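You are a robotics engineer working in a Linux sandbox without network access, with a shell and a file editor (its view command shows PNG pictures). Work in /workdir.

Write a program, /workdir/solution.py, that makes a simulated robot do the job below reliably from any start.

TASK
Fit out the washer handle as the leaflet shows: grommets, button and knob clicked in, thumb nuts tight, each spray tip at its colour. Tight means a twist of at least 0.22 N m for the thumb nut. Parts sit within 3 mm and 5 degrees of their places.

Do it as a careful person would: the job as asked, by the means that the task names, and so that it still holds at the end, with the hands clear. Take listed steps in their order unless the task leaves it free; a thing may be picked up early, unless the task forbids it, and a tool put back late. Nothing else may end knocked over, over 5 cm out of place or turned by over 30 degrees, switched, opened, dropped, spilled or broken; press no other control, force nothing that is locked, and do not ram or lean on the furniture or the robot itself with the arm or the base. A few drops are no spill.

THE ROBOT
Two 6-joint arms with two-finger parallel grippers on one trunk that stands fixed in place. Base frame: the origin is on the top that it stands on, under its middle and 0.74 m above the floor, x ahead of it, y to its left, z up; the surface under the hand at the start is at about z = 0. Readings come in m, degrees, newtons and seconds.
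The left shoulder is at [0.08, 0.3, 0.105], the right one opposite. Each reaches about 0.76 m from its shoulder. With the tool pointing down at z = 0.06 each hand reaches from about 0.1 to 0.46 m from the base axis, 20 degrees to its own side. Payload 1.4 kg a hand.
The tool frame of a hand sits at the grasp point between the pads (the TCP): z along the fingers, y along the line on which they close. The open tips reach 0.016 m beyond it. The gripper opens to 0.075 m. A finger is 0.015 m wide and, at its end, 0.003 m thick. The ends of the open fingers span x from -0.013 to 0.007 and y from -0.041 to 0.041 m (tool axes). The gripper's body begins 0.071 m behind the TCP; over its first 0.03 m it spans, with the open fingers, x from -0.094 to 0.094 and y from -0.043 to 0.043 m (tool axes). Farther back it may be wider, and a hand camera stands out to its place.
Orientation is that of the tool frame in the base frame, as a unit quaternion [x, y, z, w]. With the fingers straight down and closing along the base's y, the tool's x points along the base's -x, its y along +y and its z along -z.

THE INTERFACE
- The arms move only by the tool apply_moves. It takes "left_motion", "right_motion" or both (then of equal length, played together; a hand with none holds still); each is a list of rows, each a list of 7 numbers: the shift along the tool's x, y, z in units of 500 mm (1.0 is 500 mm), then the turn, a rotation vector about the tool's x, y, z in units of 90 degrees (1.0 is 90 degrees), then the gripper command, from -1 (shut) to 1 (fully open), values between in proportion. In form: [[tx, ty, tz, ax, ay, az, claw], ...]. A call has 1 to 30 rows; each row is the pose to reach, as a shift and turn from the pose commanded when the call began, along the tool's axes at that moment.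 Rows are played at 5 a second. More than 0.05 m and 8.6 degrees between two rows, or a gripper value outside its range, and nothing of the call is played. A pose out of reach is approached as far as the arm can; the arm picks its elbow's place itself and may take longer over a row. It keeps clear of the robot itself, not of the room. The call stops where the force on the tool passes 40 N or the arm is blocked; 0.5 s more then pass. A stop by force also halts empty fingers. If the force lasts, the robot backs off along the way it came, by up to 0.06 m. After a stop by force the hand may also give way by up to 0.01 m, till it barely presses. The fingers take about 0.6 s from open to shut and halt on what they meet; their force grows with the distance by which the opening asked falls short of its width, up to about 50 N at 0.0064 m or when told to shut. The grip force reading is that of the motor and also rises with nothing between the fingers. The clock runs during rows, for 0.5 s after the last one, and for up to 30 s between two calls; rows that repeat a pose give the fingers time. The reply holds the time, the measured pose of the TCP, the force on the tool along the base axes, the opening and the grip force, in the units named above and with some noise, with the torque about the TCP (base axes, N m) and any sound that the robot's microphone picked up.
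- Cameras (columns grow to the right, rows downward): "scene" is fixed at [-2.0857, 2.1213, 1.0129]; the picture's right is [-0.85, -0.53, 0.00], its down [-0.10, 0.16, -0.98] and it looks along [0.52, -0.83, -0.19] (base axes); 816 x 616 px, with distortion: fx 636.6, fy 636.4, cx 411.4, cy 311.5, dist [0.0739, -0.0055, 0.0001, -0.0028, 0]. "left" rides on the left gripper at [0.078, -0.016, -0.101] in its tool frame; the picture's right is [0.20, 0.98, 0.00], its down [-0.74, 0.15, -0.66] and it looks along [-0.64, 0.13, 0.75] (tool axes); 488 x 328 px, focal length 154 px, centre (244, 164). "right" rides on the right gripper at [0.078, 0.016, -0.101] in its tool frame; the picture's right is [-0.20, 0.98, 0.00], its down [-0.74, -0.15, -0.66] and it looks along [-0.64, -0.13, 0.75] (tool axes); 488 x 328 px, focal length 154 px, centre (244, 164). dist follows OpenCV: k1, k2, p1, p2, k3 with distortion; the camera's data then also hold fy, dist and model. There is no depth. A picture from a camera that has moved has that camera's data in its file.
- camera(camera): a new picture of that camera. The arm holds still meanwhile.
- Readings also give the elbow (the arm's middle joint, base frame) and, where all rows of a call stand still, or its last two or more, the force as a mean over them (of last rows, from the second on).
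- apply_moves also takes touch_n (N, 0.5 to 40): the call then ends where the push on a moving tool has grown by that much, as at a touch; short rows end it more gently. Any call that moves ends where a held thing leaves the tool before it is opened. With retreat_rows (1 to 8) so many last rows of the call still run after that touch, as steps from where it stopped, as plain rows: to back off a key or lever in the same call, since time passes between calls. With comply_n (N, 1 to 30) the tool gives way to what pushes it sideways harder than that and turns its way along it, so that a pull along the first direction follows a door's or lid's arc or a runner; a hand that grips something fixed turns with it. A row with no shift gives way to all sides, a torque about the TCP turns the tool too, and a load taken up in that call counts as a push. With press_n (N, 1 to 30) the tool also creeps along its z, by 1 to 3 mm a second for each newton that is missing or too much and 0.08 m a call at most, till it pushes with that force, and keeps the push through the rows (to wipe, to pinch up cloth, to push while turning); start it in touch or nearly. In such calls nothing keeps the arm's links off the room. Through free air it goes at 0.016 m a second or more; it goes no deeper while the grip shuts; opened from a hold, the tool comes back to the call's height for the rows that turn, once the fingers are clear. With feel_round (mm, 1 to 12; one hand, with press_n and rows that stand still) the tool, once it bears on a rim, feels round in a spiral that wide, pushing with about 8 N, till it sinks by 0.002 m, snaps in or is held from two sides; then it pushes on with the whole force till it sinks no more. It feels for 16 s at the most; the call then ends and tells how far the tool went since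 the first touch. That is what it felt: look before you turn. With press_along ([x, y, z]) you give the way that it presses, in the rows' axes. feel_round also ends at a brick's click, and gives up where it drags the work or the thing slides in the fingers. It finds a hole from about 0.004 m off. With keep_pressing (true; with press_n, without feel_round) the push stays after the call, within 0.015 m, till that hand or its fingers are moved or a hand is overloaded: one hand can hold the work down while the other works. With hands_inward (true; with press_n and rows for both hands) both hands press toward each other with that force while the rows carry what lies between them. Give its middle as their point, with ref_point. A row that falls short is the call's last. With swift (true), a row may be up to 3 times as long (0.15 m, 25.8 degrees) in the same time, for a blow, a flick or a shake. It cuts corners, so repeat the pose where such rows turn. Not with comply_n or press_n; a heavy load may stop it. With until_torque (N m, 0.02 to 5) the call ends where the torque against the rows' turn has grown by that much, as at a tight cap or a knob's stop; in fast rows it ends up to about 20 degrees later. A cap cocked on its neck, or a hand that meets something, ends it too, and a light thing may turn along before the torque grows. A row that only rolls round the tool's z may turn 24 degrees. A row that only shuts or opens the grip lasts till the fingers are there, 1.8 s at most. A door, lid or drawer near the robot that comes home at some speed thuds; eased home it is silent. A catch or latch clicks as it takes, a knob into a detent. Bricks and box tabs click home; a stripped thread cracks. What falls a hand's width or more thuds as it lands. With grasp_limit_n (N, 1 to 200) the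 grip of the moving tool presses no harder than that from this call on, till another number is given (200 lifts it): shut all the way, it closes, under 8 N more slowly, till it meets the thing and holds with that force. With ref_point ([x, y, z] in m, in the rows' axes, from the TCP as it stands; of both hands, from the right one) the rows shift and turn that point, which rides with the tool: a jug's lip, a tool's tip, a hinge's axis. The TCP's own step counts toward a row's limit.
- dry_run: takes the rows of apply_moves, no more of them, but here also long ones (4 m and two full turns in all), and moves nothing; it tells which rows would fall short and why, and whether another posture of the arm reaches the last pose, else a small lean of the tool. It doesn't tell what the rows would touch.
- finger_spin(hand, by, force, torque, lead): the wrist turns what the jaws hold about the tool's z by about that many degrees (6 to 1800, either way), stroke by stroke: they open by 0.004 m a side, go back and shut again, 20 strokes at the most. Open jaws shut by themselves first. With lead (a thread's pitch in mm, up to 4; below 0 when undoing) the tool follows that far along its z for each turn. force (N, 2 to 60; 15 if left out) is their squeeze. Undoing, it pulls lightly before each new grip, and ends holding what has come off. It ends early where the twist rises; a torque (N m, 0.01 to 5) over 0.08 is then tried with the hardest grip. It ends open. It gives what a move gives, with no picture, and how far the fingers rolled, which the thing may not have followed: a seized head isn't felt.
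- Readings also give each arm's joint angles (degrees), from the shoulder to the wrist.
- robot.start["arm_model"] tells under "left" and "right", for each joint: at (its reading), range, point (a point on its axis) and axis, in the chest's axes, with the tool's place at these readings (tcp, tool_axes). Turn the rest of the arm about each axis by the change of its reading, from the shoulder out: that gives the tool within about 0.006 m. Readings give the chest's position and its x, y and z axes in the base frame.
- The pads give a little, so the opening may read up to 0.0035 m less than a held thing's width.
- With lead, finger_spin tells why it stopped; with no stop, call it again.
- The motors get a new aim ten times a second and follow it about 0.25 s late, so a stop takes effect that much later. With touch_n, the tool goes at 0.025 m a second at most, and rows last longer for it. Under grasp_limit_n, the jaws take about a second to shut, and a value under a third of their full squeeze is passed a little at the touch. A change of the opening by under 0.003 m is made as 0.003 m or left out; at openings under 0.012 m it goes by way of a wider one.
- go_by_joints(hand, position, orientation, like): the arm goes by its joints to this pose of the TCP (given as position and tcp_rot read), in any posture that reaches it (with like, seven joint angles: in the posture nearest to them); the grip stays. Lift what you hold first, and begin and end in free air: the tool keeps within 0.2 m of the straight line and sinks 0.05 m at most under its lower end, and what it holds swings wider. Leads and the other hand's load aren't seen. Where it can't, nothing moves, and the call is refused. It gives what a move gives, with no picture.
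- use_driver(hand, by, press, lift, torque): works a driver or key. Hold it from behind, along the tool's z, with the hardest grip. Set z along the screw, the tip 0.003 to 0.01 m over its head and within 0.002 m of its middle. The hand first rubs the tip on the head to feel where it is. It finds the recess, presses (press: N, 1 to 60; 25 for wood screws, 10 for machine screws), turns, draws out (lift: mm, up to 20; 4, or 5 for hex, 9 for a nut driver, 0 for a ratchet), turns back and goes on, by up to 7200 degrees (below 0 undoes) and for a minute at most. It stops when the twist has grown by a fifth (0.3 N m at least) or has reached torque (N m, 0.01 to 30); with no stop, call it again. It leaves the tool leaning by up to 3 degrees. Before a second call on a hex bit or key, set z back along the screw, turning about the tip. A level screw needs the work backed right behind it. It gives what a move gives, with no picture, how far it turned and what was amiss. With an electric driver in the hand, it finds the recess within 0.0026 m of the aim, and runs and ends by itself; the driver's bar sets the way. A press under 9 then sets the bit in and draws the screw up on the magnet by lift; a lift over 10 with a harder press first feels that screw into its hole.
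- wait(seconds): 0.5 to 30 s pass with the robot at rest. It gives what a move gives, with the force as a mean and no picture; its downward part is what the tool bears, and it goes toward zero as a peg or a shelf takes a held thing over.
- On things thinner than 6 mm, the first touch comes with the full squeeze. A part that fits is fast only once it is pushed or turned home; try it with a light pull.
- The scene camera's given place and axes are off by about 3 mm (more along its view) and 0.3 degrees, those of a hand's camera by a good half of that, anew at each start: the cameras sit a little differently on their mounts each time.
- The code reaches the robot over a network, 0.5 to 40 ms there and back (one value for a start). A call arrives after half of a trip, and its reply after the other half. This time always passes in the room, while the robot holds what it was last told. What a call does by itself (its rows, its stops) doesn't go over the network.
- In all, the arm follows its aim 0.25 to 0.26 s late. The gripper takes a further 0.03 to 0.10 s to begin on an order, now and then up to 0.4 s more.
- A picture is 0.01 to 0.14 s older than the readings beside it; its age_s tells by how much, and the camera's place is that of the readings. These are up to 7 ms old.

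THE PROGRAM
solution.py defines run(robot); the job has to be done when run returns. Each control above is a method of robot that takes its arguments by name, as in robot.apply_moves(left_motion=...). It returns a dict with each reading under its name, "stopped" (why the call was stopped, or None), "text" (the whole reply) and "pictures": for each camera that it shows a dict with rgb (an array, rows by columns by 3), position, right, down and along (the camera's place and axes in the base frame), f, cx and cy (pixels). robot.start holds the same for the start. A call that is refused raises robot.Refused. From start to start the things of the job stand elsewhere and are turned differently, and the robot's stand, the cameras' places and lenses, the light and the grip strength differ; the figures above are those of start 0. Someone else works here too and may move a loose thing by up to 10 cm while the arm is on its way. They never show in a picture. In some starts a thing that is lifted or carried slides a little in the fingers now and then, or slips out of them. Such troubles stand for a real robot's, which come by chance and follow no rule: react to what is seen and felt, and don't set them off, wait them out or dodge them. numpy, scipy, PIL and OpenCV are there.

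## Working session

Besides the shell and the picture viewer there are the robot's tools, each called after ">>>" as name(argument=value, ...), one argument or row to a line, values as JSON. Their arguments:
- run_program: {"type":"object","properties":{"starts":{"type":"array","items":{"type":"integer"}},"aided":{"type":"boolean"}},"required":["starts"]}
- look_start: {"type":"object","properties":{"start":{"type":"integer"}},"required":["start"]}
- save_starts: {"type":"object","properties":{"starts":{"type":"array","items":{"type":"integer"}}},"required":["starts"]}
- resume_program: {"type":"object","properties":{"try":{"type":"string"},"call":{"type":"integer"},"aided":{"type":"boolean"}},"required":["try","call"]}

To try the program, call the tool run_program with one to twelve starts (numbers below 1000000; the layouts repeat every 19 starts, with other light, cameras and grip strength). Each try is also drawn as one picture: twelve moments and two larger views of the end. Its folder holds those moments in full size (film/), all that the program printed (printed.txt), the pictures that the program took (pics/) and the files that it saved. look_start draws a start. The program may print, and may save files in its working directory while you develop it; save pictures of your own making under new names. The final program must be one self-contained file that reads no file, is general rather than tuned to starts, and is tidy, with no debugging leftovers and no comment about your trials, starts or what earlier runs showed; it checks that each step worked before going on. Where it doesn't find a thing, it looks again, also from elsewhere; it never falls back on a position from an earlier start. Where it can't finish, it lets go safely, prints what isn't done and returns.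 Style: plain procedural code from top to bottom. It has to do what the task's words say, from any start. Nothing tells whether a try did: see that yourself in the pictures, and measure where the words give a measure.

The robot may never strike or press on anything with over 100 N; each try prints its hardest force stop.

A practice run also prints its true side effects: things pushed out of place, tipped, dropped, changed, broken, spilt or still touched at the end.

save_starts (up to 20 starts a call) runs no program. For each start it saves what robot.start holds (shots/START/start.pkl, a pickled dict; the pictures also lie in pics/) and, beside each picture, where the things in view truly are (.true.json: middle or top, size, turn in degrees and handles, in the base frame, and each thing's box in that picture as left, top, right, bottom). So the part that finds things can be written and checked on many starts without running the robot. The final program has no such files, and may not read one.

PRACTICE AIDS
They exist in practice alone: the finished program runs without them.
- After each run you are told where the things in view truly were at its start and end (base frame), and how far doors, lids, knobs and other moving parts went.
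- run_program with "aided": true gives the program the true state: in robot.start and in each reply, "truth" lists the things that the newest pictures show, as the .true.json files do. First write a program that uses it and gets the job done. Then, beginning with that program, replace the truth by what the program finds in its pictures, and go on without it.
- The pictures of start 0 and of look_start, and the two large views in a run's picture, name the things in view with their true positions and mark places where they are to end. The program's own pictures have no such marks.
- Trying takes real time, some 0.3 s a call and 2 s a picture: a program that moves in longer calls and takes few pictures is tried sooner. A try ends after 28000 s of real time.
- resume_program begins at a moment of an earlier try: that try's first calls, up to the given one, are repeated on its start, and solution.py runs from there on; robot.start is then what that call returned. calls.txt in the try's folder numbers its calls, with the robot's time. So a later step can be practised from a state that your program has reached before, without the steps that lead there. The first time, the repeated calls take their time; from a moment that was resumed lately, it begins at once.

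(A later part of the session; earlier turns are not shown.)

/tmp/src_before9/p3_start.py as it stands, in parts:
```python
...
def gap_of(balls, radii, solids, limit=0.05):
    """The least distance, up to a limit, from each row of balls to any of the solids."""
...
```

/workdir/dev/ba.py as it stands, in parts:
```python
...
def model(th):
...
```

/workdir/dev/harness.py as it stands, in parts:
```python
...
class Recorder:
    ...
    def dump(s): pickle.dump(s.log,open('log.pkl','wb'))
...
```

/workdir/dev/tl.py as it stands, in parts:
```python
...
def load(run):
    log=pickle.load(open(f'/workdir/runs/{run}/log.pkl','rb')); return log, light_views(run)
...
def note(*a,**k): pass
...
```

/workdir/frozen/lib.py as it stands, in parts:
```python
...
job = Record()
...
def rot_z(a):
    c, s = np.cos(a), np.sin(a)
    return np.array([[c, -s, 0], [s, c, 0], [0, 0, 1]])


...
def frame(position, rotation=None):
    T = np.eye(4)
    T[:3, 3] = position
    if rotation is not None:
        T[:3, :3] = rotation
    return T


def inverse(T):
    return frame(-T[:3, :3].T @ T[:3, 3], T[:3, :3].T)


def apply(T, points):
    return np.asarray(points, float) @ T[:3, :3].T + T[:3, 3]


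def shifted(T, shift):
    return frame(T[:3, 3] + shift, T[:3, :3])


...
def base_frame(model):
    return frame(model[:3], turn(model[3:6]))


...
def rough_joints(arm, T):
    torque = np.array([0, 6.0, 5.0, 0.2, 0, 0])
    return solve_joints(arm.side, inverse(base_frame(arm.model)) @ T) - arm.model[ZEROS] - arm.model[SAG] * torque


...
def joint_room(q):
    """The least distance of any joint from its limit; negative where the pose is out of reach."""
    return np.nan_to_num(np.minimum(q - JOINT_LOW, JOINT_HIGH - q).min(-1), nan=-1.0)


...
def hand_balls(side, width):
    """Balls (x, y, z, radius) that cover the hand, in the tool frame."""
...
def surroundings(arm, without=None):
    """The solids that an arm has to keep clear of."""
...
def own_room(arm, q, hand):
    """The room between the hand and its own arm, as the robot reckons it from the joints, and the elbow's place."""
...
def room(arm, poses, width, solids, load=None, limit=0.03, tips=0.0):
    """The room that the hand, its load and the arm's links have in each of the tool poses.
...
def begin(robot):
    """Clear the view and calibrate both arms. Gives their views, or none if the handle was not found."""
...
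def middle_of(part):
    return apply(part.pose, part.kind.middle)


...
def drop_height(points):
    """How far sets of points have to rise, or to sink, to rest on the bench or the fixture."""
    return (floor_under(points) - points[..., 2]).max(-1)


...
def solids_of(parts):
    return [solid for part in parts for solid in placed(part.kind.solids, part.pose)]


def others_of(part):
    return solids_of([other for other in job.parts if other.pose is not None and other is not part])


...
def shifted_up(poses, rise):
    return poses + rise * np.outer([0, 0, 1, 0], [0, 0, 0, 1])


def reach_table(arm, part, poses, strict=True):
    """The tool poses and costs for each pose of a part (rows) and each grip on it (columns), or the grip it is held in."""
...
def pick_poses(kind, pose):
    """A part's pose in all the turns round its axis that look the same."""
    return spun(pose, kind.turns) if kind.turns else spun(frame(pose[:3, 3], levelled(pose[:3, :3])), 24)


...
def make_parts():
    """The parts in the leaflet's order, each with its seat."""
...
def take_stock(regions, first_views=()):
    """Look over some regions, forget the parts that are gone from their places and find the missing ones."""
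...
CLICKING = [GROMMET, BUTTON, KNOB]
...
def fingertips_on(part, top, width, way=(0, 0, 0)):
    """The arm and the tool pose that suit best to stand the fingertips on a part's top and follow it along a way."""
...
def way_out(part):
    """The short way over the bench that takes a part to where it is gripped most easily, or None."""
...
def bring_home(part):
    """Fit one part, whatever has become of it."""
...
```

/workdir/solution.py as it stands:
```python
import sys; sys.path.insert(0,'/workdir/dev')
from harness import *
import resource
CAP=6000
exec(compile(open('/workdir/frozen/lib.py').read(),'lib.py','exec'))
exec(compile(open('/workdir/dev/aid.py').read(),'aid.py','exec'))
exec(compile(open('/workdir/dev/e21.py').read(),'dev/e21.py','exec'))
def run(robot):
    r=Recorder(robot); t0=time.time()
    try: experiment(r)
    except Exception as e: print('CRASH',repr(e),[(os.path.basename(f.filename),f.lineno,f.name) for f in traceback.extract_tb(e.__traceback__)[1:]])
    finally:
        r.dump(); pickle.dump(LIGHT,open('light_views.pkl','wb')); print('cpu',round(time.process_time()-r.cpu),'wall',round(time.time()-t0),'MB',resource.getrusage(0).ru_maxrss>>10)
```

```bash
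cd /workdir; cat src/p1*; cat dev/rm3.py; cat exp.sh; cat runs/029_start92/notes.txt
```

```text
"""Fit out the washer handle as its leaflet shows.

All places are in the work frame: its origin lies on the bench under the middle of the handle's panel,
x points from the robot to the handle's grip, z up. Each arm calibrates itself against the panel and
the board in every picture that its hand camera takes.
"""
import contextlib
import functools
import itertools
import re
from types import SimpleNamespace

import cv2
import numpy as np
from scipy.linalg import block_diag
from scipy.spatial import ConvexHull
from scipy.spatial.transform import Rotation

cv2.setNumThreads(1)
DEG = np.pi / 180
UP = np.array([0.0, 0.0, 1.0])


class Record(SimpleNamespace):
    """Named values. A record equals only itself."""
    __eq__, __hash__ = object.__eq__, object.__hash__


job = Record()

# ---------------------------------------------------------------- geometry


def rot_x(a):
    c, s = np.cos(a), np.sin(a)
    return np.array([[1, 0, 0], [0, c, -s], [0, s, c]])


def rot_y(a):
    c, s = np.cos(a), np.sin(a)
    return np.array([[c, 0, s], [0, 1, 0], [-s, 0, c]])


def rot_z(a):
    c, s = np.cos(a), np.sin(a)
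    return np.array([[c, -s, 0], [s, c, 0], [0, 0, 1]])


def turn(vector):
    return cv2.Rodrigues(np.asarray(vector, float))[0]


def turn_of(matrix):
    return Rotation.from_matrix(matrix).as_rotvec()


def norm(v):
    return np.sqrt(np.sum(np.square(v), axis=-1))


def unit(v):
    return v / (norm(v)[..., None] + 1e-12)


def cross(a, b):
    a, b = np.asarray(a), np.asarray(b)
    return a[..., [1, 2, 0]] * b[..., [2, 0, 1]] - a[..., [2, 0, 1]] * b[..., [1, 2, 0]]


def wrap(a):
    return (a + np.pi) % (2 * np.pi) - np.pi


def frame(position, rotation=None):
    T = np.eye(4)
    T[:3, 3] = position
    if rotation is not None:
        T[:3, :3] = rotation
    return T


def inverse(T):
    return frame(-T[:3, :3].T @ T[:3, 3], T[:3, :3].T)


def apply(T, points):
    return np.asarray(points, float) @ T[:3, :3].T + T[:3, 3]


def shifted(T, shift):
    return frame(T[:3, 3] + shift, T[:3, :3])


def nudged(T, step):
    """T shifted by step[:3] and turned about its own origin by step[3:], both in the outer frame."""
    return frame(T[:3, 3] + step[:3], turn(step[3:]) @ T[:3, :3])


def step_between(A, B):
    return np.r_[B[:3, 3] - A[:3, 3], turn_of(B[:3, :3] @ A[:3, :3].T)]


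def aligning(a, b):
    """The shortest turn that takes direction a to direction b."""
    axis = cross(a, b)
    if norm(axis) < 1e-9:
        axis = cross(a, [0.6, 0.64, 0.48]) * 1e-9
    return turn(unit(axis * 1e6) * np.arctan2(norm(cross(a, b)), np.dot(a, b)))


FINGERS_DOWN = np.diag([-1.0, 1.0, -1.0])


def tool_axes(heading, pitch=0.0, roll=0.0):
    """Fingers down, the camera facing the heading; with a pitch the fingertips point ahead."""
    return rot_z(heading) @ rot_y(-pitch) @ rot_x(roll) @ FINGERS_DOWN


# ---------------------------------------------------------------- the arms' kinematics

UPPER_ARM, FOREARM, WRIST_LINK = 0.264, np.array([0.245, 0.0, 0.06]), 0.074
HAND_LINK = np.array([-0.044, 0.0, -0.1663])
JOINT_LOW = np.array([-145, -86, -66, -176, -86, -116]) * DEG
JOINT_HIGH = np.array([145, 116, 83.5, -3.5, 86, 116]) * DEG
STIFFNESS = np.array([80.0, 80.0, 80.0, 10.0, 10.0, 10.0])
FRICTION = np.array([0.28, 0.45, 0.8, 0.7, 0.66, 0.63]) * DEG
LOAD_FRICTION = np.array([0, 0.078, 0, 0, 0, 0]) * DEG
BACKLASH = np.array([0.12, 0.04, 0.0, 0.03, 0.08, 0.08]) * DEG
LINK_WEIGHT = np.array([0.0, 1.4, 1.0, 0.45, 0.4, 0.6]) * 9.81

# An arm's calibration: base shift and turn, joint zeros, camera shift and turn, and sag per N m.
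BASE, ZEROS, MOUNT, SAG = slice(0, 6), slice(6, 12), slice(12, 18), slice(18, 24)
MODEL_MEAN = np.r_[np.zeros(18), np.array([0, 0.045, 0.12, 0.6, 1.2, 0]) * DEG]
MODEL_SPREAD = np.r_[0.3, 0.3, 0.008, np.array([0.25, 0.3, 10, 0.3, 0.7, 1.0, 2.5, 1.5, 2.5]) * DEG,
                     [0.0016] * 3, [0.15 * DEG] * 3, np.array([0.001, 0.03, 0.1, 0.5, 1.0, 0.001]) * DEG]


def chain(side, q):
    """The joints' points and axes and the tool's pose in the robot's base frame."""
    R0 = rot_z(q[0])
    R1, R2, R3 = R0 @ rot_y(q[1]), R0 @ rot_y(q[1] + q[2]), R0 @ rot_y(q[1] + q[2] + q[3])
    R5 = R3 @ rot_x(q[4]) @ rot_z(q[5])
    foot = np.array([0.06, 0.3 * side, 0.105])
    shoulder = foot + 0.02 * R0[:, 0]
    elbow = shoulder + UPPER_ARM * R1[:, 2]
    wrist = elbow + R2 @ FOREARM
    hand = wrist - WRIST_LINK * R3[:, 2]
    points = np.array([foot, shoulder, elbow, wrist, hand, hand])
    axes = np.array([UP, R0[:, 1], R0[:, 1], R0[:, 1], R3[:, 0], R5[:, 2]])
    return points, axes, frame(hand + R5 @ HAND_LINK, R5 @ FINGERS_DOWN)


def solve_joints(side, T):
    """The joint angles for tool poses (..., 4, 4) in the base frame; NaN where out of reach."""
    R = T[..., :3, :3] @ FINGERS_DOWN
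    w = T[..., :3, 3] - R @ HAND_LINK - [0.06, 0.3 * side, 0.105]
    q0 = np.arctan2(w[..., 1], w[..., 0])
    c, s = np.cos(q0)[..., None], np.sin(q0)[..., None]
    ahead, across = c * R[..., 0, :] + s * R[..., 1, :], c * R[..., 1, :] - s * R[..., 0, :]
    pitch = np.arctan2(ahead[..., 2], R[..., 2, 2])
    x = norm(w[..., :2]) - 0.02 + WRIST_LINK * np.sin(pitch)
    z = w[..., 2] + WRIST_LINK * np.cos(pitch)
    a, b, d = UPPER_ARM, norm(FOREARM), np.hypot(x, z)
    with np.errstate(invalid="ignore"):
        q1 = np.arctan2(x, z) - np.arccos((a * a + d * d - b * b) / (2 * a * d))
        q2 = np.pi - np.arccos((a * a + b * b - d * d) / (2 * a * b)) - np.arctan2(FOREARM[0], FOREARM[2])
    q4 = np.arcsin(np.clip(-across[..., 2], -1, 1))
    return np.stack([q0, q1, q2, pitch - q1 - q2, q4, np.arctan2(across[..., 0], across[..., 1])], -1)


def weight_torque(side, q):
    points, axes, tool = chain(side, q)
    middles = np.vstack([(points[:5] + points[1:]) / 2, apply(tool, [-0.04, 0, -0.1])])
    weight = np.cumsum(LINK_WEIGHT[::-1])[::-1]
    moment = np.cumsum((middles * LINK_WEIGHT[:, None])[::-1], 0)[::-1] - points * weight[:, None]
    return np.sum(cross(moment, -UP) * axes, 1)


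def base_frame(model):
    return frame(model[:3], turn(model[3:6]))


def true_chain(arm, q, lag, model=None, torque=None):
    """As chain, but for the calibrated arm and in the work frame."""
    model = arm.model if model is None else model
    torque = weight_torque(arm.side, q) if torque is None else torque
    points, axes, tool = chain(arm.side, q + model[ZEROS] + model[SAG] * torque - lag)
    base = base_frame(model)
    return apply(base, points), axes @ base[:3, :3].T, base @ tool


def tool_pose(arm):
    """Where the tool is now: by the calibrated joints, corrected by the last picture."""
    return arm.fix @ true_chain(arm, arm.q, arm.lag)[2]


def rough_joints(arm, T):
    torque = np.array([0, 6.0, 5.0, 0.2, 0, 0])
    return solve_joints(arm.side, inverse(base_frame(arm.model)) @ T) - arm.model[ZEROS] - arm.model[SAG] * torque


def joints_for(arm, T):
    q = solve_joints(arm.side, inverse(arm.fix @ base_frame(arm.model)) @ T) - arm.model[ZEROS]
    return q - arm.model[SAG] * weight_torque(arm.side, q)


def joint_room(q):
    """The least distance of any joint from its limit; negative where the pose is out of reach."""
    return np.nan_to_num(np.minimum(q - JOINT_LOW, JOINT_HIGH - q).min(-1), nan=-1.0)


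def jacobian(arm, q, point):
    points, axes, _ = true_chain(arm, q, 0.0)
    return np.vstack([cross(axes, point - points).T, axes.T])


def camera_mount(arm, model=None):
    return nudged(arm.mount, (arm.model if model is None else model)[MOUNT])


def camera_model(arm, q, lag, torque, model):
    """The hand camera's pose and how it changes with each number of the calibration."""
    points, axes, tool = true_chain(arm, q, lag, model, torque)
    camera = tool @ camera_mount(arm, model)
    eye = camera[:3, 3]
    J = np.zeros((6, 24))
    J[:, BASE] = np.eye(6)
    J[:3, 3:6] = cross(np.eye(3), eye - model[:3]).T
    J[:, ZEROS] = np.vstack([cross(axes, eye - points).T, axes.T])
    J[:3, 12:15] = J[3:, 15:18] = tool[:3, :3]
    J[:, SAG] = J[:, ZEROS] * torque
    return camera, J


def calibrate(arm, rounds=1):
    """Fit the arm's calibration to all camera poses that its pictures have given."""
    for _ in range(rounds):
        H = np.diag(arm.spread ** -2.0)
        g = H @ (arm.mean - arm.model)
        for seen, weight in arm.finger_sightings:
            H[MOUNT, MOUNT] += weight
            g[MOUNT] += weight @ (seen - arm.model[MOUNT])
        for q, lag, torque, seen, weight in arm.sightings:
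            camera, J = camera_model(arm, q, lag, torque, arm.model)
            miss = step_between(camera, seen)
            if rounds == 1:
                weight = weight / max(1.0, miss @ weight @ miss / 15)
            H += J.T @ weight @ J
            g += J.T @ weight @ miss
        arm.doubt = np.linalg.inv(H)
        arm.model = arm.model + arm.doubt @ g


# ---------------------------------------------------------------- moving

OPEN_WIDTH = 0.075


def take_readings(reply):
    for arm in job.arms:
        j, s = np.array(reply[arm.name + "_joint angles"]), arm.side
        q = np.array([-s * j[0], j[1], j[3] - 90, j[4] - 90, s * (j[5] - 90), s * j[6]]) * DEG
        points, axes, tool = chain(s, q)
        J = cross(axes, tool[:3, 3] - points).T
        q += np.linalg.solve(J.T @ J + 0.02 * np.eye(6), J.T @ (reply[arm.name + "_position"] - tool[:3, 3]))
        if arm.q is not None:
            arm.lag = np.clip(arm.lag + q - arm.q, -BACKLASH, BACKLASH)
        arm.q = q
        arm.width = reply[arm.name + "_gripper_width"]
    job.reply = reply
    for sound in re.findall(r"snap|pop", " ".join(re.findall(r"heard: (.*)", reply["text"]))):
        hear(sound)
    return reply


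def hear(sound):
    """A snap tells that the part under the working hand has clicked in, a pop that it has come loose."""
    tips = np.array([apply(tool_pose(arm), [0, 0, 0.012]) for arm in job.arms])
    part = min((part for part in job.parts if part.kind in CLICKING), key=lambda part: norm(tips - part.seat[:3, 3]).min())
    part.clicked, part.pushes = sound == "snap", 0
    part.fitted &= part.clicked
    note(sound + str(job.parts.index(part)))


def anchor(arm):
    """Command the pose that the arm stands in, so that the commanded pose is known again."""
    aim = np.clip(arm.q, JOINT_LOW, JOINT_HIGH)
    T = chain(arm.side, aim)[2]
    with contextlib.suppress(job.robot.Refused):
        take_readings(job.robot.go_by_joints(hand=arm.name, position=T[:3, 3].tolist(),
                                             orientation=Rotation.from_matrix(T[:3, :3]).as_quat().tolist(),
                                             like=list(job.reply[arm.name + "_joint angles"])))
        arm.aim = aim
    arm.anchored, arm.calls = True, 0


def small_steps(side, a, b):
    """Joint aims from a to b, each within a row's limits of the one before."""
    for count in itertools.count(1):
        aims = [a + (b - a) * k / count for k in range(count + 1)]
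        poses = [chain(side, aim)[2] for aim in aims]
        steps = np.array([step_between(A, B) for A, B in zip(poses, poses[1:])])
        if norm(steps[:, :3]).max() < 0.048 and norm(steps[:, 3:]).max() < 8.2 * DEG:
            return aims[1:]


def play(arm, aims, width=None):
    """Send joint aims as rows. Gives whether all of them were played."""
    if width is not None:
        arm.claw = float(np.clip(2 * width / OPEN_WIDTH - 1, -1, 1))
    if np.isnan(aims).any():
        return False
    if not arm.anchored:
        anchor(arm)
    aims = [arm.aim, *np.clip(aims, JOINT_LOW - DEG, JOINT_HIGH + DEG)]
    fine = [aim for a, b in zip(aims, aims[1:]) for aim in small_steps(arm.side, a, b)]
    for first in range(0, len(fine), 20):
        start = inverse(chain(arm.side, arm.aim)[2])
        poses = [start @ chain(arm.side, aim)[2] for aim in fine[first:first + 20]]
        rows = [np.r_[T[:3, 3] / 0.5, turn_of(T[:3, :3]) / (np.pi / 2), arm.claw].tolist() for T in poses]
        try:
            reply = take_readings(job.robot.apply_moves(**{arm.name + "_motion": rows}))
        except job.robot.Refused:
            note("REFUSED")
            return False
        note(*["STOP " + line[:150] for line in reply["text"].split("\n") if "out of reach" in line or line.startswith("stopped")])
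        slipped, held = re.search(r"row (\d+).*left the tool", reply["text"]), arm.held
        if slipped:
            take_readings(job.robot.wait(seconds=0.6))
        if held and (slipped or arm.width < 0.004):
            held.last, arm.held = tool_pose(arm)[:3, 3], held if arm.width > 0.004 else None
        if reply["stopped"] or "out of reach" in reply["text"]:
            arm.aim, arm.anchored = arm.q.copy(), False
            job.shaken |= bool(reply["stopped"]) and not slipped
            # A part that has only shifted between the pads ends a call too; then the move goes on.
            rest = fine[first + int(slipped[1]):] if slipped and arm.held is held else None
            return rest is not None and (not rest or play(arm, rest))
        arm.aim, arm.calls = fine[first:first + 20][-1], arm.calls + 1
    return True


def friction_of(arm, q):
    """By how much each joint's aim has to lead it before it moves."""
    return FRICTION + LOAD_FRICTION * np.abs(weight_torque(arm.side, q))


def with_friction(arm, path):
    """Aims that lead each joint by its friction, so that the joints themselves follow the path."""
    aims, last, friction = [], arm.q, friction_of(arm, path[-1])
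    lead, lag = np.zeros(6), arm.lag
    for q in path:
        moving = np.abs(q - last) > 0.1 * DEG
        lead = np.where(moving, np.sign(q - last) * friction, lead)
        lag = np.where(moving, np.sign(q - last) * BACKLASH, lag)
        last = np.where(moving, q, last)
        aims.append(q + lead + lag)
    return aims


def line(A, B, stride):
    step = step_between(A, B)
    count = int(max(norm(step[:3]) / stride, norm(step[3:]) / (6.5 * DEG))) + 1
    return [nudged(A, step * (k + 1) / count) for k in range(count)]


def follow(arm, poses):
    path = [q for q in (joints_for(arm, T) for T in poses) if not np.isnan(q).any()]
    if not path:
        return False
    aims = with_friction(arm, path)
    return play(arm, aims + aims[-1:]) and len(path) == len(poses)


def move_straight(arm, goal, stride=0.02):
    return follow(arm, line(tool_pose(arm), goal, stride))


def approach(arm, goal):
    """Go straight to just over a pose, slowing down on the way."""
    goal = shifted(goal, 0.0015 * UP)
    way = step_between(goal, tool_pose(arm))
    return follow(arm, [nudged(goal, way * left) for left in (0.65, 0.38, 0.2, 0.08, 0)])


def set_grip(arm, width):
    return play(arm, [arm.aim] * 2, width)


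def adjust(arm, change):
    """Turn some joints by small angles, taking up their friction and backlash first. The others stay stuck."""
    way, lead, friction = np.sign(change), arm.aim - arm.q, friction_of(arm, arm.q)
    lead = way * np.clip(lead * way, 0.9 * friction, [1.7, 1.7, 1.7, 3, 3, 3] * friction)
    aim = arm.q + np.where(change != 0, change + lead + way * BACKLASH - arm.lag, 0)
    return play(arm, [*np.linspace(arm.aim, aim, 2 + int(abs(change[1]) / DEG))[1:], aim])


def touchdown(arm, point, height):
    """The joints and the tool's pose once the shoulder alone has brought a point of the tool to a height."""
    q = arm.q.copy()
    for _ in range(4):
        pose = arm.fix @ true_chain(arm, q, arm.lag)[2]
        q[1] += (height - apply(pose, point)[2]) / jacobian(arm, q, apply(pose, point))[2, 1]
    return q, pose


def over(arm, goal, gap):
    """The joints from which the shoulder alone lowers the tool by the gap, into the goal pose."""
    q = joints_for(arm, goal)
    return q + np.eye(6)[1] * gap / jacobian(arm, np.nan_to_num(q), goal[:3, 3])[2, 1]


def settle(arm, goal, point=(0, 0, 0), gap=0.0, across=0.0012, height=0.0012, lean=2.5 * DEG, yaw=0.0, tries=6):
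    """Bring a point of the tool to its place in the goal pose, or the gap above it on the shoulder's arc.

    The big joints stick and slip by millimetres, so the wrist does the last of it. Gives how far it is off.
    """
    target = apply(goal, point)
    for attempt in range(tries + 1):
        rise = apply(tool_pose(arm), point)[2] - target[2] - gap
        q, pose = touchdown(arm, point, target[2]) if gap else (arm.q, tool_pose(arm))
        miss, twist = (target - apply(pose, point))[:2], step_between(pose, goal)[3:]
        turned = 0 < yaw < abs(twist[2])
        change = np.zeros(6)
        if attempt == tries:
            break
        if norm(miss) > 0.006 or norm(twist) > lean and attempt < 2:
            change = np.nan_to_num(over(arm, goal, gap) + arm.lag - arm.q)
            change[np.abs(change) < 0.15 * DEG] = 0
        elif abs(rise) > height and attempt < tries - 2:
            change[1] = -rise / jacobian(arm, arm.q, target)[2, 1]
        elif norm(miss) > across or turned:
            J = jacobian(arm, q, target)[[0, 1, 5], 3:] * [[1], [1], [0.1 if yaw else 0]] * [1, 1, turned]
            change[3:] = np.linalg.solve(J.T @ J + 1e-4 * np.eye(3), J.T @ np.r_[miss, 0.1 * twist[2]])
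            change[np.abs(change) < 0.04 * DEG] = 0
        if not change.any() or not adjust(arm, np.clip(change, -5 * DEG, 5 * DEG)):
            break
    return norm(miss)


def pushing(arm, goal, force, point):
    """The aim at which the tool, held up in the goal pose, pushes down at a point with a force."""
    q = joints_for(arm, goal)
    give = (jacobian(arm, np.nan_to_num(q), point)[:3].T @ (-force * UP)) * (1.1 / STIFFNESS + arm.model[SAG])
    friction = friction_of(arm, arm.q)
    return q + give + np.clip(give, -friction, friction)
from tl import *
job.parts=make_parts()
for a in job.arms: a.model[:2]=[-0.315,-0.09]; a.width=.075
for p in job.parts: p.pose=p.seat; p.fitted=True
ys=np.arange(0.18,0.44,0.02)
for name,pitches,rolls in (('rolls',(-12,0,12,24,36),(0,-24,24)),):
  axes=np.array([tool_axes(h*DEG,p*DEG,r*DEG) for h in range(0,360,15) for p in pitches for r in rolls])
  print(name,'\n     '+' '.join('%5.0f'%(y*1e3) for y in ys))
  for x in (0.13,0.12,0.115,0.11,0.105):
    row=[]
    for y in ys:
        T=np.tile(np.eye(4),(len(axes),1,1)); T[:,:3,:3]=axes; T[:,:3,3]=np.array([x-.315,y-.09,.018+.008])-axes@[0.0005,0,.008]
        c=np.array([tool_costs(a,T,np.full(len(T),0.004-SPARE_WIDTH),surroundings(a),True) for a in job.arms]); row.append('%5.1f'%c.min())
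    print('%4.0f'%(x*1e3),' '.join(row))
#!/bin/bash
# exp.sh dev/eN.py [CAP]: make solution.py run an experiment with a frozen copy of the library
rm -rf /workdir/frozen; mkdir /workdir/frozen; cat /workdir/src/p*.py > /workdir/frozen/lib.py
cat > /workdir/solution.py <<F
import sys; sys.path.insert(0,'/workdir/dev')
from harness import *
import resource
CAP=${2:-2000}
exec(compile(open('/workdir/frozen/lib.py').read(),'lib.py','exec'))
exec(compile(open('/workdir/dev/aid.py').read(),'aid.py','exec'))
exec(compile(open('/workdir/$1').read(),'$1','exec'))
def run(robot):
    r=Recorder(robot); t0=time.time()
    try: experiment(r)
    except Exception as e: print('CRASH',repr(e),[(os.path.basename(f.filename),f.lineno,f.name) for f in traceback.extract_tb(e.__traceback__)[1:]])
    finally:
        r.dump(); pickle.dump(LIGHT,open('light_views.pkl','wb')); print('cpu',round(time.process_time()-r.cpu),'wall',round(time.time()-t0),'MB',resource.getrusage(0).ru_maxrss>>10)
F
#43 v14 stock 14 missing ['thumb nut', 'red spray tip', 'yellow spray tip', 'green spray tip', 'white spray tip', 'blue spray tip', 'tip cleaner']
#48 v16 NO PLAN thumb nut wide examine thumb nut 0.83 [-200.2 169.4 9.7] t0
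#61 v21 NO PLAN thumb nut UNFIT 53 0.35 UNFIT 58 0.33 stock 5 missing ['red spray tip', 'yellow spray tip', 'green spray tip', 'white spray tip', 'blue spray tip', 'tip cleaner']
#61 v21 NO PLAN thumb nut == False
```

```bash
cd /workdir; cat > dev/e21.py <<'E'
# from the middle of a try: the hook's nut lies at the left foot
_draw_out=draw_out
def draw_out(part):
    pickle.dump(dict(models=[a.model for a in job.arms],poses=[p.pose for p in job.parts],board=job.board,k=job.parts.index(part)),open('state.pkl','wb'))
    r=_draw_out(part); note('draw_out',r); return r
def experiment(robot):
    views=begin(robot)
    for k,p in enumerate(job.parts[:9]): p.pose=p.seat; p.fitted=True; p.clicked=p.kind in CLICKING
    take_stock([(-0.25,0.0,0.08,0.28)],views)
    p=job.parts[9]; print(middle_of(p) if p.pose is not None else None)
    bring_home(p); note('==',p.fitted,end=True); print(open('notes.txt').read())
E
./exp.sh dev/e21.py 6000; cat dev/tl.py; grep -n "def surroundings" -A25 src/p*.py; grep -n "def drop_height" -A12 src/p*.py; grep -n "def gap_of" -A25 src/p*.py; grep -n "BACKDROP" src/p*.py
```

```text
from harness import *; library(globals())
import sys
def load(run):
    log=pickle.load(open(f'/workdir/runs/{run}/log.pkl','rb')); return log, light_views(run)
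def things(r):
    t=r.get('truth') or []
    return t['things'] if isinstance(t,dict) else t
KINDS={k.name:k for k in TIPS+[CLEANER,GROMMET,NUT,BUTTON,KNOB,HOOK,HOLDER]}
def work_of(log):
    """base->work transform from the last true places of seated things"""
    P=[];H=None
    for n,k,r in log[::-1]:
        for t in things(r):
            if t['name']=='washer handle' and H is None: H=t
        if H: break
    R=rot_z(-(H['yaw']+90)*DEG); T=frame([0.024,0,0],R)@frame(-np.array([*H['centre'][:2],0]))
    seats=[apply(p.seat,p.kind.middle) for p in make_parts() if p.kind.turns!=1]; A=[];B=[]; got=set()
    for n,k,r in log[::-1][:400]:
        for t in things(r):
            p=apply(T,t['centre']); j=np.argmin(norm(seats-p))
            if norm(seats[j]-p)<0.0035 and (j,tuple(t['centre'])) not in got: got.add((j,tuple(t['centre']))); A.append(p); B.append(seats[j])
    A,B=np.array(A),np.array(B); a=A-A.mean(0); b=B-B.mean(0); ang=np.arctan2(np.sum(a[:,0]*b[:,1]-a[:,1]*b[:,0]),np.sum(a[:,:2]*b[:,:2]))
    return frame(B.mean(0)*[1,1,0],rot_z(ang))@frame(-A.mean(0)*[1,1,0])@T
def true_near(log,call,W,name,at,limit=0.03):
    c=[t for t in things(log[call][2]) if t['name'] in name]
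    t=min(c,key=lambda t:norm(apply(W,t['centre'])-at),default=None)
    return (apply(W,t['centre']),t['tilt']) if t and norm(apply(W,t['centre'])-at)<limit else (None,None)
def note(*a,**k): pass
job.left,job.right=job.arms=make_arm('left',1),make_arm('right',-1); job.unexplored=[]; job.picture_size=(328,488)
def revive(v):
    loaded(v); arm=job.arms[v.name=='right']; job.focal=v.f; arm.white=v.white; arm.model[MOUNT]=step_between(arm.mount,v.mount)
    v.arm=arm; v.free=free_of_hand(arm,v.width); v.maps=None
    v.known=[Record(kind=KINDS[n],pose=T) for n,T in v.parts if T is not None]; v.covers=solids_of(v.known)
    return v
def patch(v,c,radius,img=None,n=170):
    p,d=project(v,c); r=max(int((radius*1.25+0.012)*v.f/d),12); x,y=np.rint(p).astype(int); s=n/(2*r)
    M=np.array([[-s,0,n/2+s*x],[0,-s,n/2+s*y]],float); im=cv2.warpAffine(v.image if img is None else img,M,(n,n),flags=cv2.INTER_CUBIC)
    if img is None: im=(255*(np.clip(im[...,::-1],0,255)/255)**0.65)
    else: im=np.dstack([im]*3)
    return im.astype('u1').copy(),lambda P:(P@M[:,:2].T+M[:,2]-0.5).round().astype(int)
def merit_tile(v,k,T,covers):
    im,pix=patch(v,apply(T,k.middle),k.radius); f=trace(v,k,T,covers,0.001)
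    if f:
        for p,m in zip(pix(f.pixels),f.merit): dots(im,[p],(0,255,0) if m>0.4 else (0,200,255) if m>0.1 else (0,0,255))
    return im
job.board=np.eye(4)
src/p3_start.py:56:def surroundings(arm, without=None):
src/p3_start.py-57-    """The solids that an arm has to keep clear of."""
src/p3_start.py-58-    other = job.right if arm is job.left else job.left
src/p3_start.py-59-    solids = [BENCH] + FIXTURE + POSTS + BACKDROP + job.unexplored
src/p3_start.py-60-    solids += placed([drum(0.04, 0, 0.1, x=0.06, y=0.3 * arm.side), drum(0.08, 0, 0.45, x=0.06, y=0.3 * other.side),
src/p3_start.py-61-                      box(0.015, 0.105, 0.3 * other.side - 0.11, 0.3 * other.side + 0.11, 0, 0.06),
src/p3_start.py-62-                      drum(0.07, 0, 0.05), drum(0.04, 0, 0.9)], base_frame(arm.model))
src/p3_start.py-63-    for part in job.parts:
src/p3_start.py-64-        if part.pose is not None and part is not without and part is not arm.held:
src/p3_start.py-65-            solids += placed(part.kind.solids, part.pose)
src/p3_start.py-66-    return solids
src/p3_start.py-67-
src/p3_start.py-68-
src/p3_start.py-69-def gap_of(balls, radii, solids, limit=0.05):
src/p3_start.py-70-    """The least distance, up to a limit, from each row of balls to any of the solids."""
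src/p3_start.py-71-    gaps = np.full(balls.shape[:-1], limit)
src/p3_start.py-72-    low, high = balls - (radii + limit)[..., None], balls + (radii + limit)[..., None]
src/p3_start.py-73-    least, most = low.reshape(-1, 3).min(0, initial=9), high.reshape(-1, 3).max(0, initial=-9)
src/p3_start.py-74-    for solid in solids:
src/p3_start.py-75-        middle, half = (solid.low + solid.high) / 2, (solid.high - solid.low) / 2
src/p3_start.py-76-        if solid.pose is not None:
src/p3_start.py-77-            middle, half = apply(solid.pose, middle), np.abs(solid.pose[:3, :3]) @ half
src/p3_start.py-78-        a, b = middle - half, middle + half
src/p3_start.py-79-        if (a > most).any() or (b < least).any():
src/p3_start.py-80-            continue
src/p3_start.py-81-        near = (low[..., 2] < b[2]) & (low[..., 1] < b[1]) & (high[..., 1] > a[1])
src/p5_find.py:144:def drop_height(points):
src/p5_find.py-145-    """How far sets of points have to rise, or to sink, to rest on the bench or the fixture."""
src/p5_find.py-146-    return (floor_under(points) - points[..., 2]).max(-1)
src/p5_find.py-147-
src/p5_find.py-148-
src/p5_find.py-149-def postures(kind, upright):
src/p5_find.py-150-    """Turns of a part in which it may lie about."""
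src/p5_find.py-151-    leaning = [] if kind.turns == 1 else [np.array([np.sin(a), 0, np.cos(a)]) for a in np.array([25, 48, 135]) * DEG]
src/p5_find.py-152-    for up in [UP] if upright else kind.rests[1:] + leaning:
src/p5_find.py-153-        count = 24 if kind.turns == 1 else 12 if abs(up[2]) < 0.99 else 36 // kind.turns // 3 * 6 if kind.turns else 1
src/p5_find.py-154-        for k in range(count if kind.turns != 6 or abs(up[2]) < 0.99 else 2):
src/p5_find.py-155-            yield rot_z(2 * np.pi * k / count) @ aligning(up, UP)
src/p5_find.py-156-
src/p3_start.py:69:def gap_of(balls, radii, solids, limit=0.05):
src/p3_start.py-70-    """The least distance, up to a limit, from each row of balls to any of the solids."""
src/p3_start.py-71-    gaps = np.full(balls.shape[:-1], limit)
src/p3_start.py-72-    low, high = balls - (radii + limit)[..., None], balls + (radii + limit)[..., None]
src/p3_start.py-73-    least, most = low.reshape(-1, 3).min(0, initial=9), high.reshape(-1, 3).max(0, initial=-9)
src/p3_start.py-74-    for solid in solids:
src/p3_start.py-75-        middle, half = (solid.low + solid.high) / 2, (solid.high - solid.low) / 2
src/p3_start.py-76-        if solid.pose is not None:
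src/p3_start.py-77-            middle, half = apply(solid.pose, middle), np.abs(solid.pose[:3, :3]) @ half
src/p3_start.py-78-        a, b = middle - half, middle + half
src/p3_start.py-79-        if (a > most).any() or (b < least).any():
src/p3_start.py-80-            continue
src/p3_start.py-81-        near = (low[..., 2] < b[2]) & (low[..., 1] < b[1]) & (high[..., 1] > a[1])
src/p3_start.py-82-        near &= (low[..., 0] < b[0]) & (high[..., 0] > a[0])
src/p3_start.py-83-        if near.any():
src/p3_start.py-84-            gaps[near] = np.minimum(gaps[near], distance_to(solid, balls[near]) - np.broadcast_to(radii, near.shape)[near])
src/p3_start.py-85-    return gaps.min(-1)
src/p3_start.py-86-
src/p3_start.py-87-
src/p3_start.py-88-def spread_over(poses, points):
src/p3_start.py-89-    return np.einsum("nij,pj->npi", poses[:, :3, :3], points[:, :3]) + poses[:, None, :3, 3]
src/p3_start.py-90-
src/p3_start.py-91-
src/p3_start.py-92-def own_room(arm, q, hand):
src/p3_start.py-93-    """The room between the hand and its own arm, as the robot reckons it from the joints, and the elbow's place."""
src/p3_start.py-94-    upper, fore, wrist = [Rotation.from_euler("ZY", np.c_[q[:, 0], q[:, 1:k].sum(1)]) for k in (2, 3, 4)]
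src/p2_scene.py:106:BACKDROP = [box(0, 0.2, -0.22, 0.22, -0.1, 0.33, pose=frame([0.198, 0, 0], rot_y(36 * DEG))),
src/p3_start.py:59:    solids = [BENCH] + FIXTURE + POSTS + BACKDROP + job.unexplored
src/p3_start.py:348:    return spots[gap_of(spots[:, None], np.zeros(1), BACKDROP) > 0]
src/p5_find.py:295:    spots = spots[gap_of(spots[:, None], np.zeros(1), BACKDROP) > 0]
src/p7_work.py:450:        if drop_height(swept).max() < 0.002 and gap_of(swept, np.zeros(1), others_of(part) + BACKDROP).min() > 0.002:
```

>>> resume_program(
  try="028_start92",
  call=562,
  aided=true,
)

```text
start 92: the program ran to its end; ended at 864 s after 57 calls; force stops 0; side effects: none; picture: runs/030_start92/film.png
truly, at the start (base frame, m): washer handle middle [0.339, 0.09, 0.037], turned -90.0 degrees; spray tip middle [0.316, -0.28, 0.029], turned 70.0 degrees; spray tip middle [0.41, -0.25, 0.033], turned -90.0 degrees; spray tip middle [0.124, -0.25, 0.017], turned 75.0 degrees; spray tip middle [0.36, -0.25, 0.033], turned -90.0 degrees; spray tip middle [0.26, -0.25, 0.033], turned -90.0 degrees; hose hook middle [0.152, 0.487, 0.028], turned 0.0 degrees; gun holder middle [0.383, 0.35, 0.038], turned -90.0 degrees; tip cleaner middle [0.347, -0.215, 0.033], turned -2.0 degrees; grommet middle [0.147, -0.125, 0.008], turned 152.0 degrees; grommet middle [0.278, -0.191, 0.02], turned -149.0 degrees; grommet middle [0.335, -0.17, 0.02], turned -90.0 degrees; grommet middle [0.422, -0.195, 0.02], turned -179.0 degrees; grommet middle [0.473, -0.177, 0.02], turned 138.0 degrees; thumb nut middle [0.29, 0.43, 0.021], turned -90.0 degrees; stop button middle [0.318, 0.495, 0.024], turned 133.0 degrees
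truly, at the end (base frame, m): washer handle middle [0.338, 0.09, 0.037], turned -90.0 degrees; spray tip middle [0.316, -0.28, 0.029], turned 70.0 degrees; spray tip middle [0.41, -0.25, 0.033], turned -90.0 degrees; spray tip middle [0.124, -0.25, 0.017], turned 75.0 degrees; spray tip middle [0.36, -0.25, 0.033], turned -90.0 degrees; spray tip middle [0.26, -0.25, 0.033], turned -90.0 degrees; hose hook middle [0.287, 0.235, 0.074], turned -90.0 degrees; gun holder middle [0.278, -0.055, 0.072], turned -91.0 degrees; tip cleaner middle [0.347, -0.215, 0.033], turned -2.0 degrees; grommet middle [0.375, -0.01, 0.047], turned 162.0 degrees; grommet middle [0.375, 0.14, 0.047], turned -113.0 degrees; grommet middle [0.375, 0.19, 0.047], turned -44.0 degrees; grommet middle [0.375, 0.04, 0.047], turned -163.0 degrees; grommet middle [0.375, 0.09, 0.047], turned -171.0 degrees; thumb nut middle [0.114, 0.261, 0.009], turned 69.0 degrees; thumb nut middle [0.255, -0.055, 0.069], turned -151.0 degrees
[-0.2005  0.1714  0.0097]
#43 v14 stock 14 missing ['thumb nut', 'red spray tip', 'yellow spray tip', 'green spray tip', 'white spray tip', 'blue spray tip', 'tip cleaner']
#58 v19 NO PLAN thumb nut wide UNFIT 0 0.00 stock 5 missing ['red spray tip', 'yellow spray tip', 'green spray tip', 'white spray tip', 'blue spray tip', 'tip cleaner']
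#58 v19 NO PLAN thumb nut draw_out False == False

cpu 41 wall 191 MB 177
```

```bash
cd /workdir/dev; cat > dd.py <<'E'
from tl import *
job.parts=make_parts()
s=pickle.load(open('/workdir/runs/030_start92/state.pkl','rb'))
for a,m in zip(job.arms,s['models']): a.model=m; a.width=.075
for p,T in zip(job.parts,s['poses']): p.pose=T
job.board=s['board']; part=job.parts[s['k']]
print([ (a.model[:3].round(4), (a.model[ZEROS]/DEG).round(1)) for a in job.arms])
print('in base',apply(inverse(base_frame(job.left.model)),middle_of(part)))
plumb = apply(part.pose, part.kind.centre) + np.arange(0.05, -0.01, -0.001)[:, None] * UP
top= plumb[gap_of(plumb[:, None], np.zeros(1), solids_of([part]), 0.03).clip(0).argmin()]
print(top, way_out(part))
skin=apply(part.pose,part.kind.skin)
for h in range(0,360,30):
    way=rot_z(h*DEG)@[0.035,0,0]; swept = skin + np.array([0.4, 0.7, 1])[:, None, None] * way
    poses = pick_poses(part.kind, shifted(part.pose, way))
    a,t=fingertips_on(part,top,0.004,way); a.failures.clear()
    print(h,drop_height(swept).max().round(4),gap_of(swept, np.zeros(1), others_of(part) + BACKDROP).min(),[reach_table(arm, part, poses)[1].min().round(1) for arm in job.arms],t is not None)
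a,t=fingertips_on(part,top,0.004); print(t)
E
python dd.py; sed -n 92,150p ../src/p3_start.py
```

```text
[(array([-0.2954, -0.0906, -0.0041]), array([-0. ,  0.4, -0.3,  4. ,  0.2, -1.4])), (array([-0.3082, -0.0889, -0.0034]), array([ 0. ,  0. , -0.1,  0.7,  0.2,  1.2]))]
in base [0.0947 0.2622 0.011 ]
[-0.2005  0.1714  0.018 ] [0.0303 0.0175 0.    ]
0 -0.0006 0.026447727063386366 [np.float64(3.9), np.float64(inf)] False
30 -0.0006 0.021334014670631046 [np.float64(3.8), np.float64(inf)] False
60 -0.0006 0.014572647811400392 [np.float64(inf), np.float64(inf)] False
90 -0.0006 0.004716221967142786 [np.float64(inf), np.float64(inf)] False
120 -0.0006 -9.98912470100647e-05 [np.float64(inf), np.float64(inf)] False
150 -0.0006 -9.473901214289426e-05 [np.float64(inf), np.float64(inf)] False
180 -0.0006 -7.585142107673429e-05 [np.float64(inf), np.float64(inf)] False
210 -0.0006 0.011495478582363463 [np.float64(inf), np.float64(inf)] False
240 -0.0006 0.01858508606126987 [np.float64(inf), np.float64(inf)] False
270 -0.0006 0.024363603087104956 [np.float64(inf), np.float64(inf)] False
300 -0.0006 0.028042344988644764 [np.float64(inf), np.float64(inf)] False
330 -0.0006 0.029220464320209288 [np.float64(inf), np.float64(inf)] False
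None
def own_room(arm, q, hand):
    """The room between the hand and its own arm, as the robot reckons it from the joints, and the elbow's place."""
    upper, fore, wrist = [Rotation.from_euler("ZY", np.c_[q[:, 0], q[:, 1:k].sum(1)]) for k in (2, 3, 4)]
    shoulder, upward = np.c_[0.02 * np.cos(q[:, 0]), 0.02 * np.sin(q[:, 0]), 0.105 + 0 * q[:, 0]], upper.apply(UP)
    elbow = shoulder + UPPER_ARM * upward
    poses = np.zeros((len(q), 4, 4))
    poses[:, :3, :3] = (wrist * Rotation.from_euler("XZ", q[:, 4:])).as_matrix()
    poses[:, :3, 3] = elbow + fore.apply(FOREARM) - WRIST_LINK * wrist.apply(UP)
    hand = np.minimum(hand[hand[:, 0] < 0.09], [0.08, 1, 1, 1])
    balls = spread_over(poses, HAND_LINK + hand[:, :3] @ FINGERS_DOWN)
    along = np.clip(np.sum((balls - shoulder[:, None]) * upward[:, None], -1), 0, UPPER_ARM)
    gaps = np.minimum(norm(balls - shoulder[:, None] - along[..., None] * upward[:, None]) - 0.049, distance_to(ARM_FOOT, balls))
    return (gaps - hand[:, 3]).min(1), elbow + [0.06, 0.3 * arm.side, 0]


def room(arm, poses, width, solids, load=None, limit=0.03, tips=0.0):
    """The room that the hand, its load and the arm's links have in each of the tool poses.

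    The fingers' ends may come nearer to what lies under them, by the length given as tips.
    """
    hand = hand_balls(arm.side, width)
    count = len(hand)
    if load is not None:
        hand = np.vstack([hand, np.c_[load, np.zeros(len(load))]])
    own, elbow = own_room(arm, np.nan_to_num(rough_joints(arm, poses)), hand)
    balls, elbow = spread_over(poses, hand), apply(base_frame(arm.model), elbow)
    forearm = elbow[:, None] + np.linspace(0, 0.9, 7)[:, None] * (balls[:, count - 3] - elbow)[:, None]
    balls[:, :count, 2] += tips * np.clip((hand[:count, 2] + 0.03) / 0.03, 0, 1)
    gaps = gap_of(np.hstack([balls, forearm]), np.r_[hand[:, 3], [0.035] * 7], solids, limit)
    return np.minimum(gaps, 2 * own)


def load_of(arm):
    return None if arm.held is None else apply(arm.grip, arm.held.kind.skin)


# ---------------------------------------------------------------- going from place to place


def raised(q, rise, draw=0.0):
    """Joint angles with the wrist higher and drawn in, the tool leaning only where it has to."""
    x, _, z = rot_y(q[1]) @ [0, 0, UPPER_ARM] + rot_y(q[1] + q[2]) @ FOREARM + [-draw, 0, rise]
    a, b = UPPER_ARM, norm(FOREARM)
    x = min(x, np.sqrt(max(max(a + b - 0.012, np.hypot(x + draw, z - rise)) ** 2 - z * z, 0.01)))
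    d = min(np.hypot(x, z), a + b - 1e-4)
    q1 = np.arctan2(x, z) - np.arccos((a * a + d * d - b * b) / (2 * a * d))
    q2 = np.pi - np.arccos((a * a + b * b - d * d) / (2 * a * b)) - np.arctan2(FOREARM[0], FOREARM[2])
    return np.clip([q[0], q1, q2, q[1] + q[2] + q[3] - q1 - q2, q[4], q[5]], JOINT_LOW, JOINT_HIGH)


def poses_of(arm, path):
    return np.array([arm.fix @ true_chain(arm, q, 0.0)[2] for q in path])


def joint_line(arm, a, b):
    step = step_between(*poses_of(arm, [a, b]))
    count = int(max(norm(step[:3]) / 0.04, np.abs(b - a).max() / (7 * DEG), norm(step[3:]) / (7 * DEG))) + 1
    return [a + (b - a) * (k + 1) / count for k in range(count)]
```

```bash
cd /workdir/dev; cat >> dd.py <<'E'
arm=job.left
angles = np.array(list(itertools.product(range(0, 360, 15), range(-24, 37, 12), (0, -24, 24)))) * DEG
for dx in (0,0.004,0.008,0.012):
  tools=np.array([frame(top+[dx,0,0] + 0.008 * UP - axes @ [0.0005, 0, 0.008], axes) for axes in itertools.starmap(tool_axes, angles)])
  q=rough_joints(arm,tools); spare=np.minimum(joint_room(q), joint_room(rough_joints(arm, shifted_up(tools, 0.035))) + 2 * DEG)
  hand=hand_balls(arm.side,0.004)
  own,_=own_room(arm,np.nan_to_num(q),hand)
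  g=room(arm,tools,0.004,surroundings(arm,part),limit=0.012,tips=0.004)
  ok=spare>0
  print('dx',dx,ok.sum(),(spare>5*DEG).sum())
  for k in np.flatnonzero(ok)[np.argsort(-g[ok])][:6]: print((angles[k]/DEG).round(),'spare %.1f own %.1f room %.1f'%(spare[k]/DEG,own[k]*1e3,g[k]*1e3),(q[k]/DEG).round())
E
python dd.py | tail -28; grep -n "ARM_FOOT" ../src/*.py
```

```text
dx 0 231 167
[ 15. -12.  24.] spare 10.0 own 1.5 room 0.8 [-33. -12.  54. -21.   6.  49.]
[  0. -12.  24.] spare 10.6 own 0.8 room 0.3 [-43. -12.  54. -22.   9.  44.]
[270. -12. -24.] spare 10.5 own -1.4 room -2.7 [-46. -12.  54. -22. -10. -42.]
[  0. -24.  24.] spare 10.7 own -0.5 room -3.4 [-37.  -1.  51. -22.   5.  35.]
[ 45. -24.  24.] spare 9.7 own 0.4 room -4.6 [ -4.  -4.  54. -21.  -2.  45.]
[ 30. -12.  24.] spare 9.3 own -2.5 room -5.0 [-23. -13.  55. -21.   4.  53.]
dx 0.004 235 175
[270. -12. -24.] spare 10.5 own 2.2 room 3.0 [-45. -11.  53. -22. -10. -43.]
[  0. -12.  24.] spare 10.9 own 5.0 room 1.5 [-42. -11.  53. -22.   9.  43.]
[ 30. -12.  24.] spare 9.6 own 1.1 room 0.8 [-23. -12.  54. -21.   5.  53.]
[ 15. -12.  24.] spare 10.3 own 5.0 room 0.8 [-33. -11.  53. -22.   7.  48.]
[345. -12.  24.] spare 11.6 own -0.0 room -0.1 [-52. -12.  54. -23.  11.  38.]
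[ 15. -24.   0.] spare 13.0 own 0.2 room -1.1 [ -3. -13.  56. -25.  -8.  18.]
dx 0.008 240 177
[345. -12.  24.] spare 11.9 own 4.1 room 6.7 [-51. -11.  53. -23.  12.  37.]
[270. -12. -24.] spare 10.6 own 5.7 room 6.0 [-44. -10.  53. -22.  -9. -44.]
[255. -12. -24.] spare 10.0 own 0.5 room 1.0 [-54. -11.  53. -21.  -7. -49.]
[  0. -12.  24.] spare 11.3 own 9.3 room 0.8 [-41. -10.  53. -22.   9.  42.]
[ 30. -12.  24.] spare 9.9 own 4.8 room 0.8 [-22. -11.  53. -21.   5.  52.]
[ 15. -12.  24.] spare 10.6 own 8.5 room 0.6 [-32. -10.  53. -22.   7.  47.]
dx 0.012 247 186
[255. -12. -24.] spare 10.1 own 4.8 room 9.6 [-53. -10.  53. -21.  -7. -50.]
[345. -12.  24.] spare 12.3 own 7.9 room 9.2 [-50. -11.  53. -23.  12.  36.]
[270. -12. -24.] spare 10.7 own 9.2 room 9.1 [-43. -10.  52. -22.  -9. -45.]
[ 45. -12.  24.] spare 9.5 own 3.8 room 7.6 [-12. -11.  54. -21.   3.  57.]
[ 60. -24.  24.] spare 9.9 own 3.8 room 6.1 [  7.  -4.  54. -22.  -4.  49.]
[270. -24. -24.] spare 10.6 own 1.1 room 2.1 [-50.   1.  49. -22.  -5. -35.]
../src/p3_start.py:15:ARM_FOOT = box(-0.04, 0.04, -0.106, 0.106, -0.1, 0.063)
../src/p3_start.py:103:    gaps = np.minimum(norm(balls - shoulder[:, None] - along[..., None] * upward[:, None]) - 0.049, distance_to(ARM_FOOT, balls))
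```

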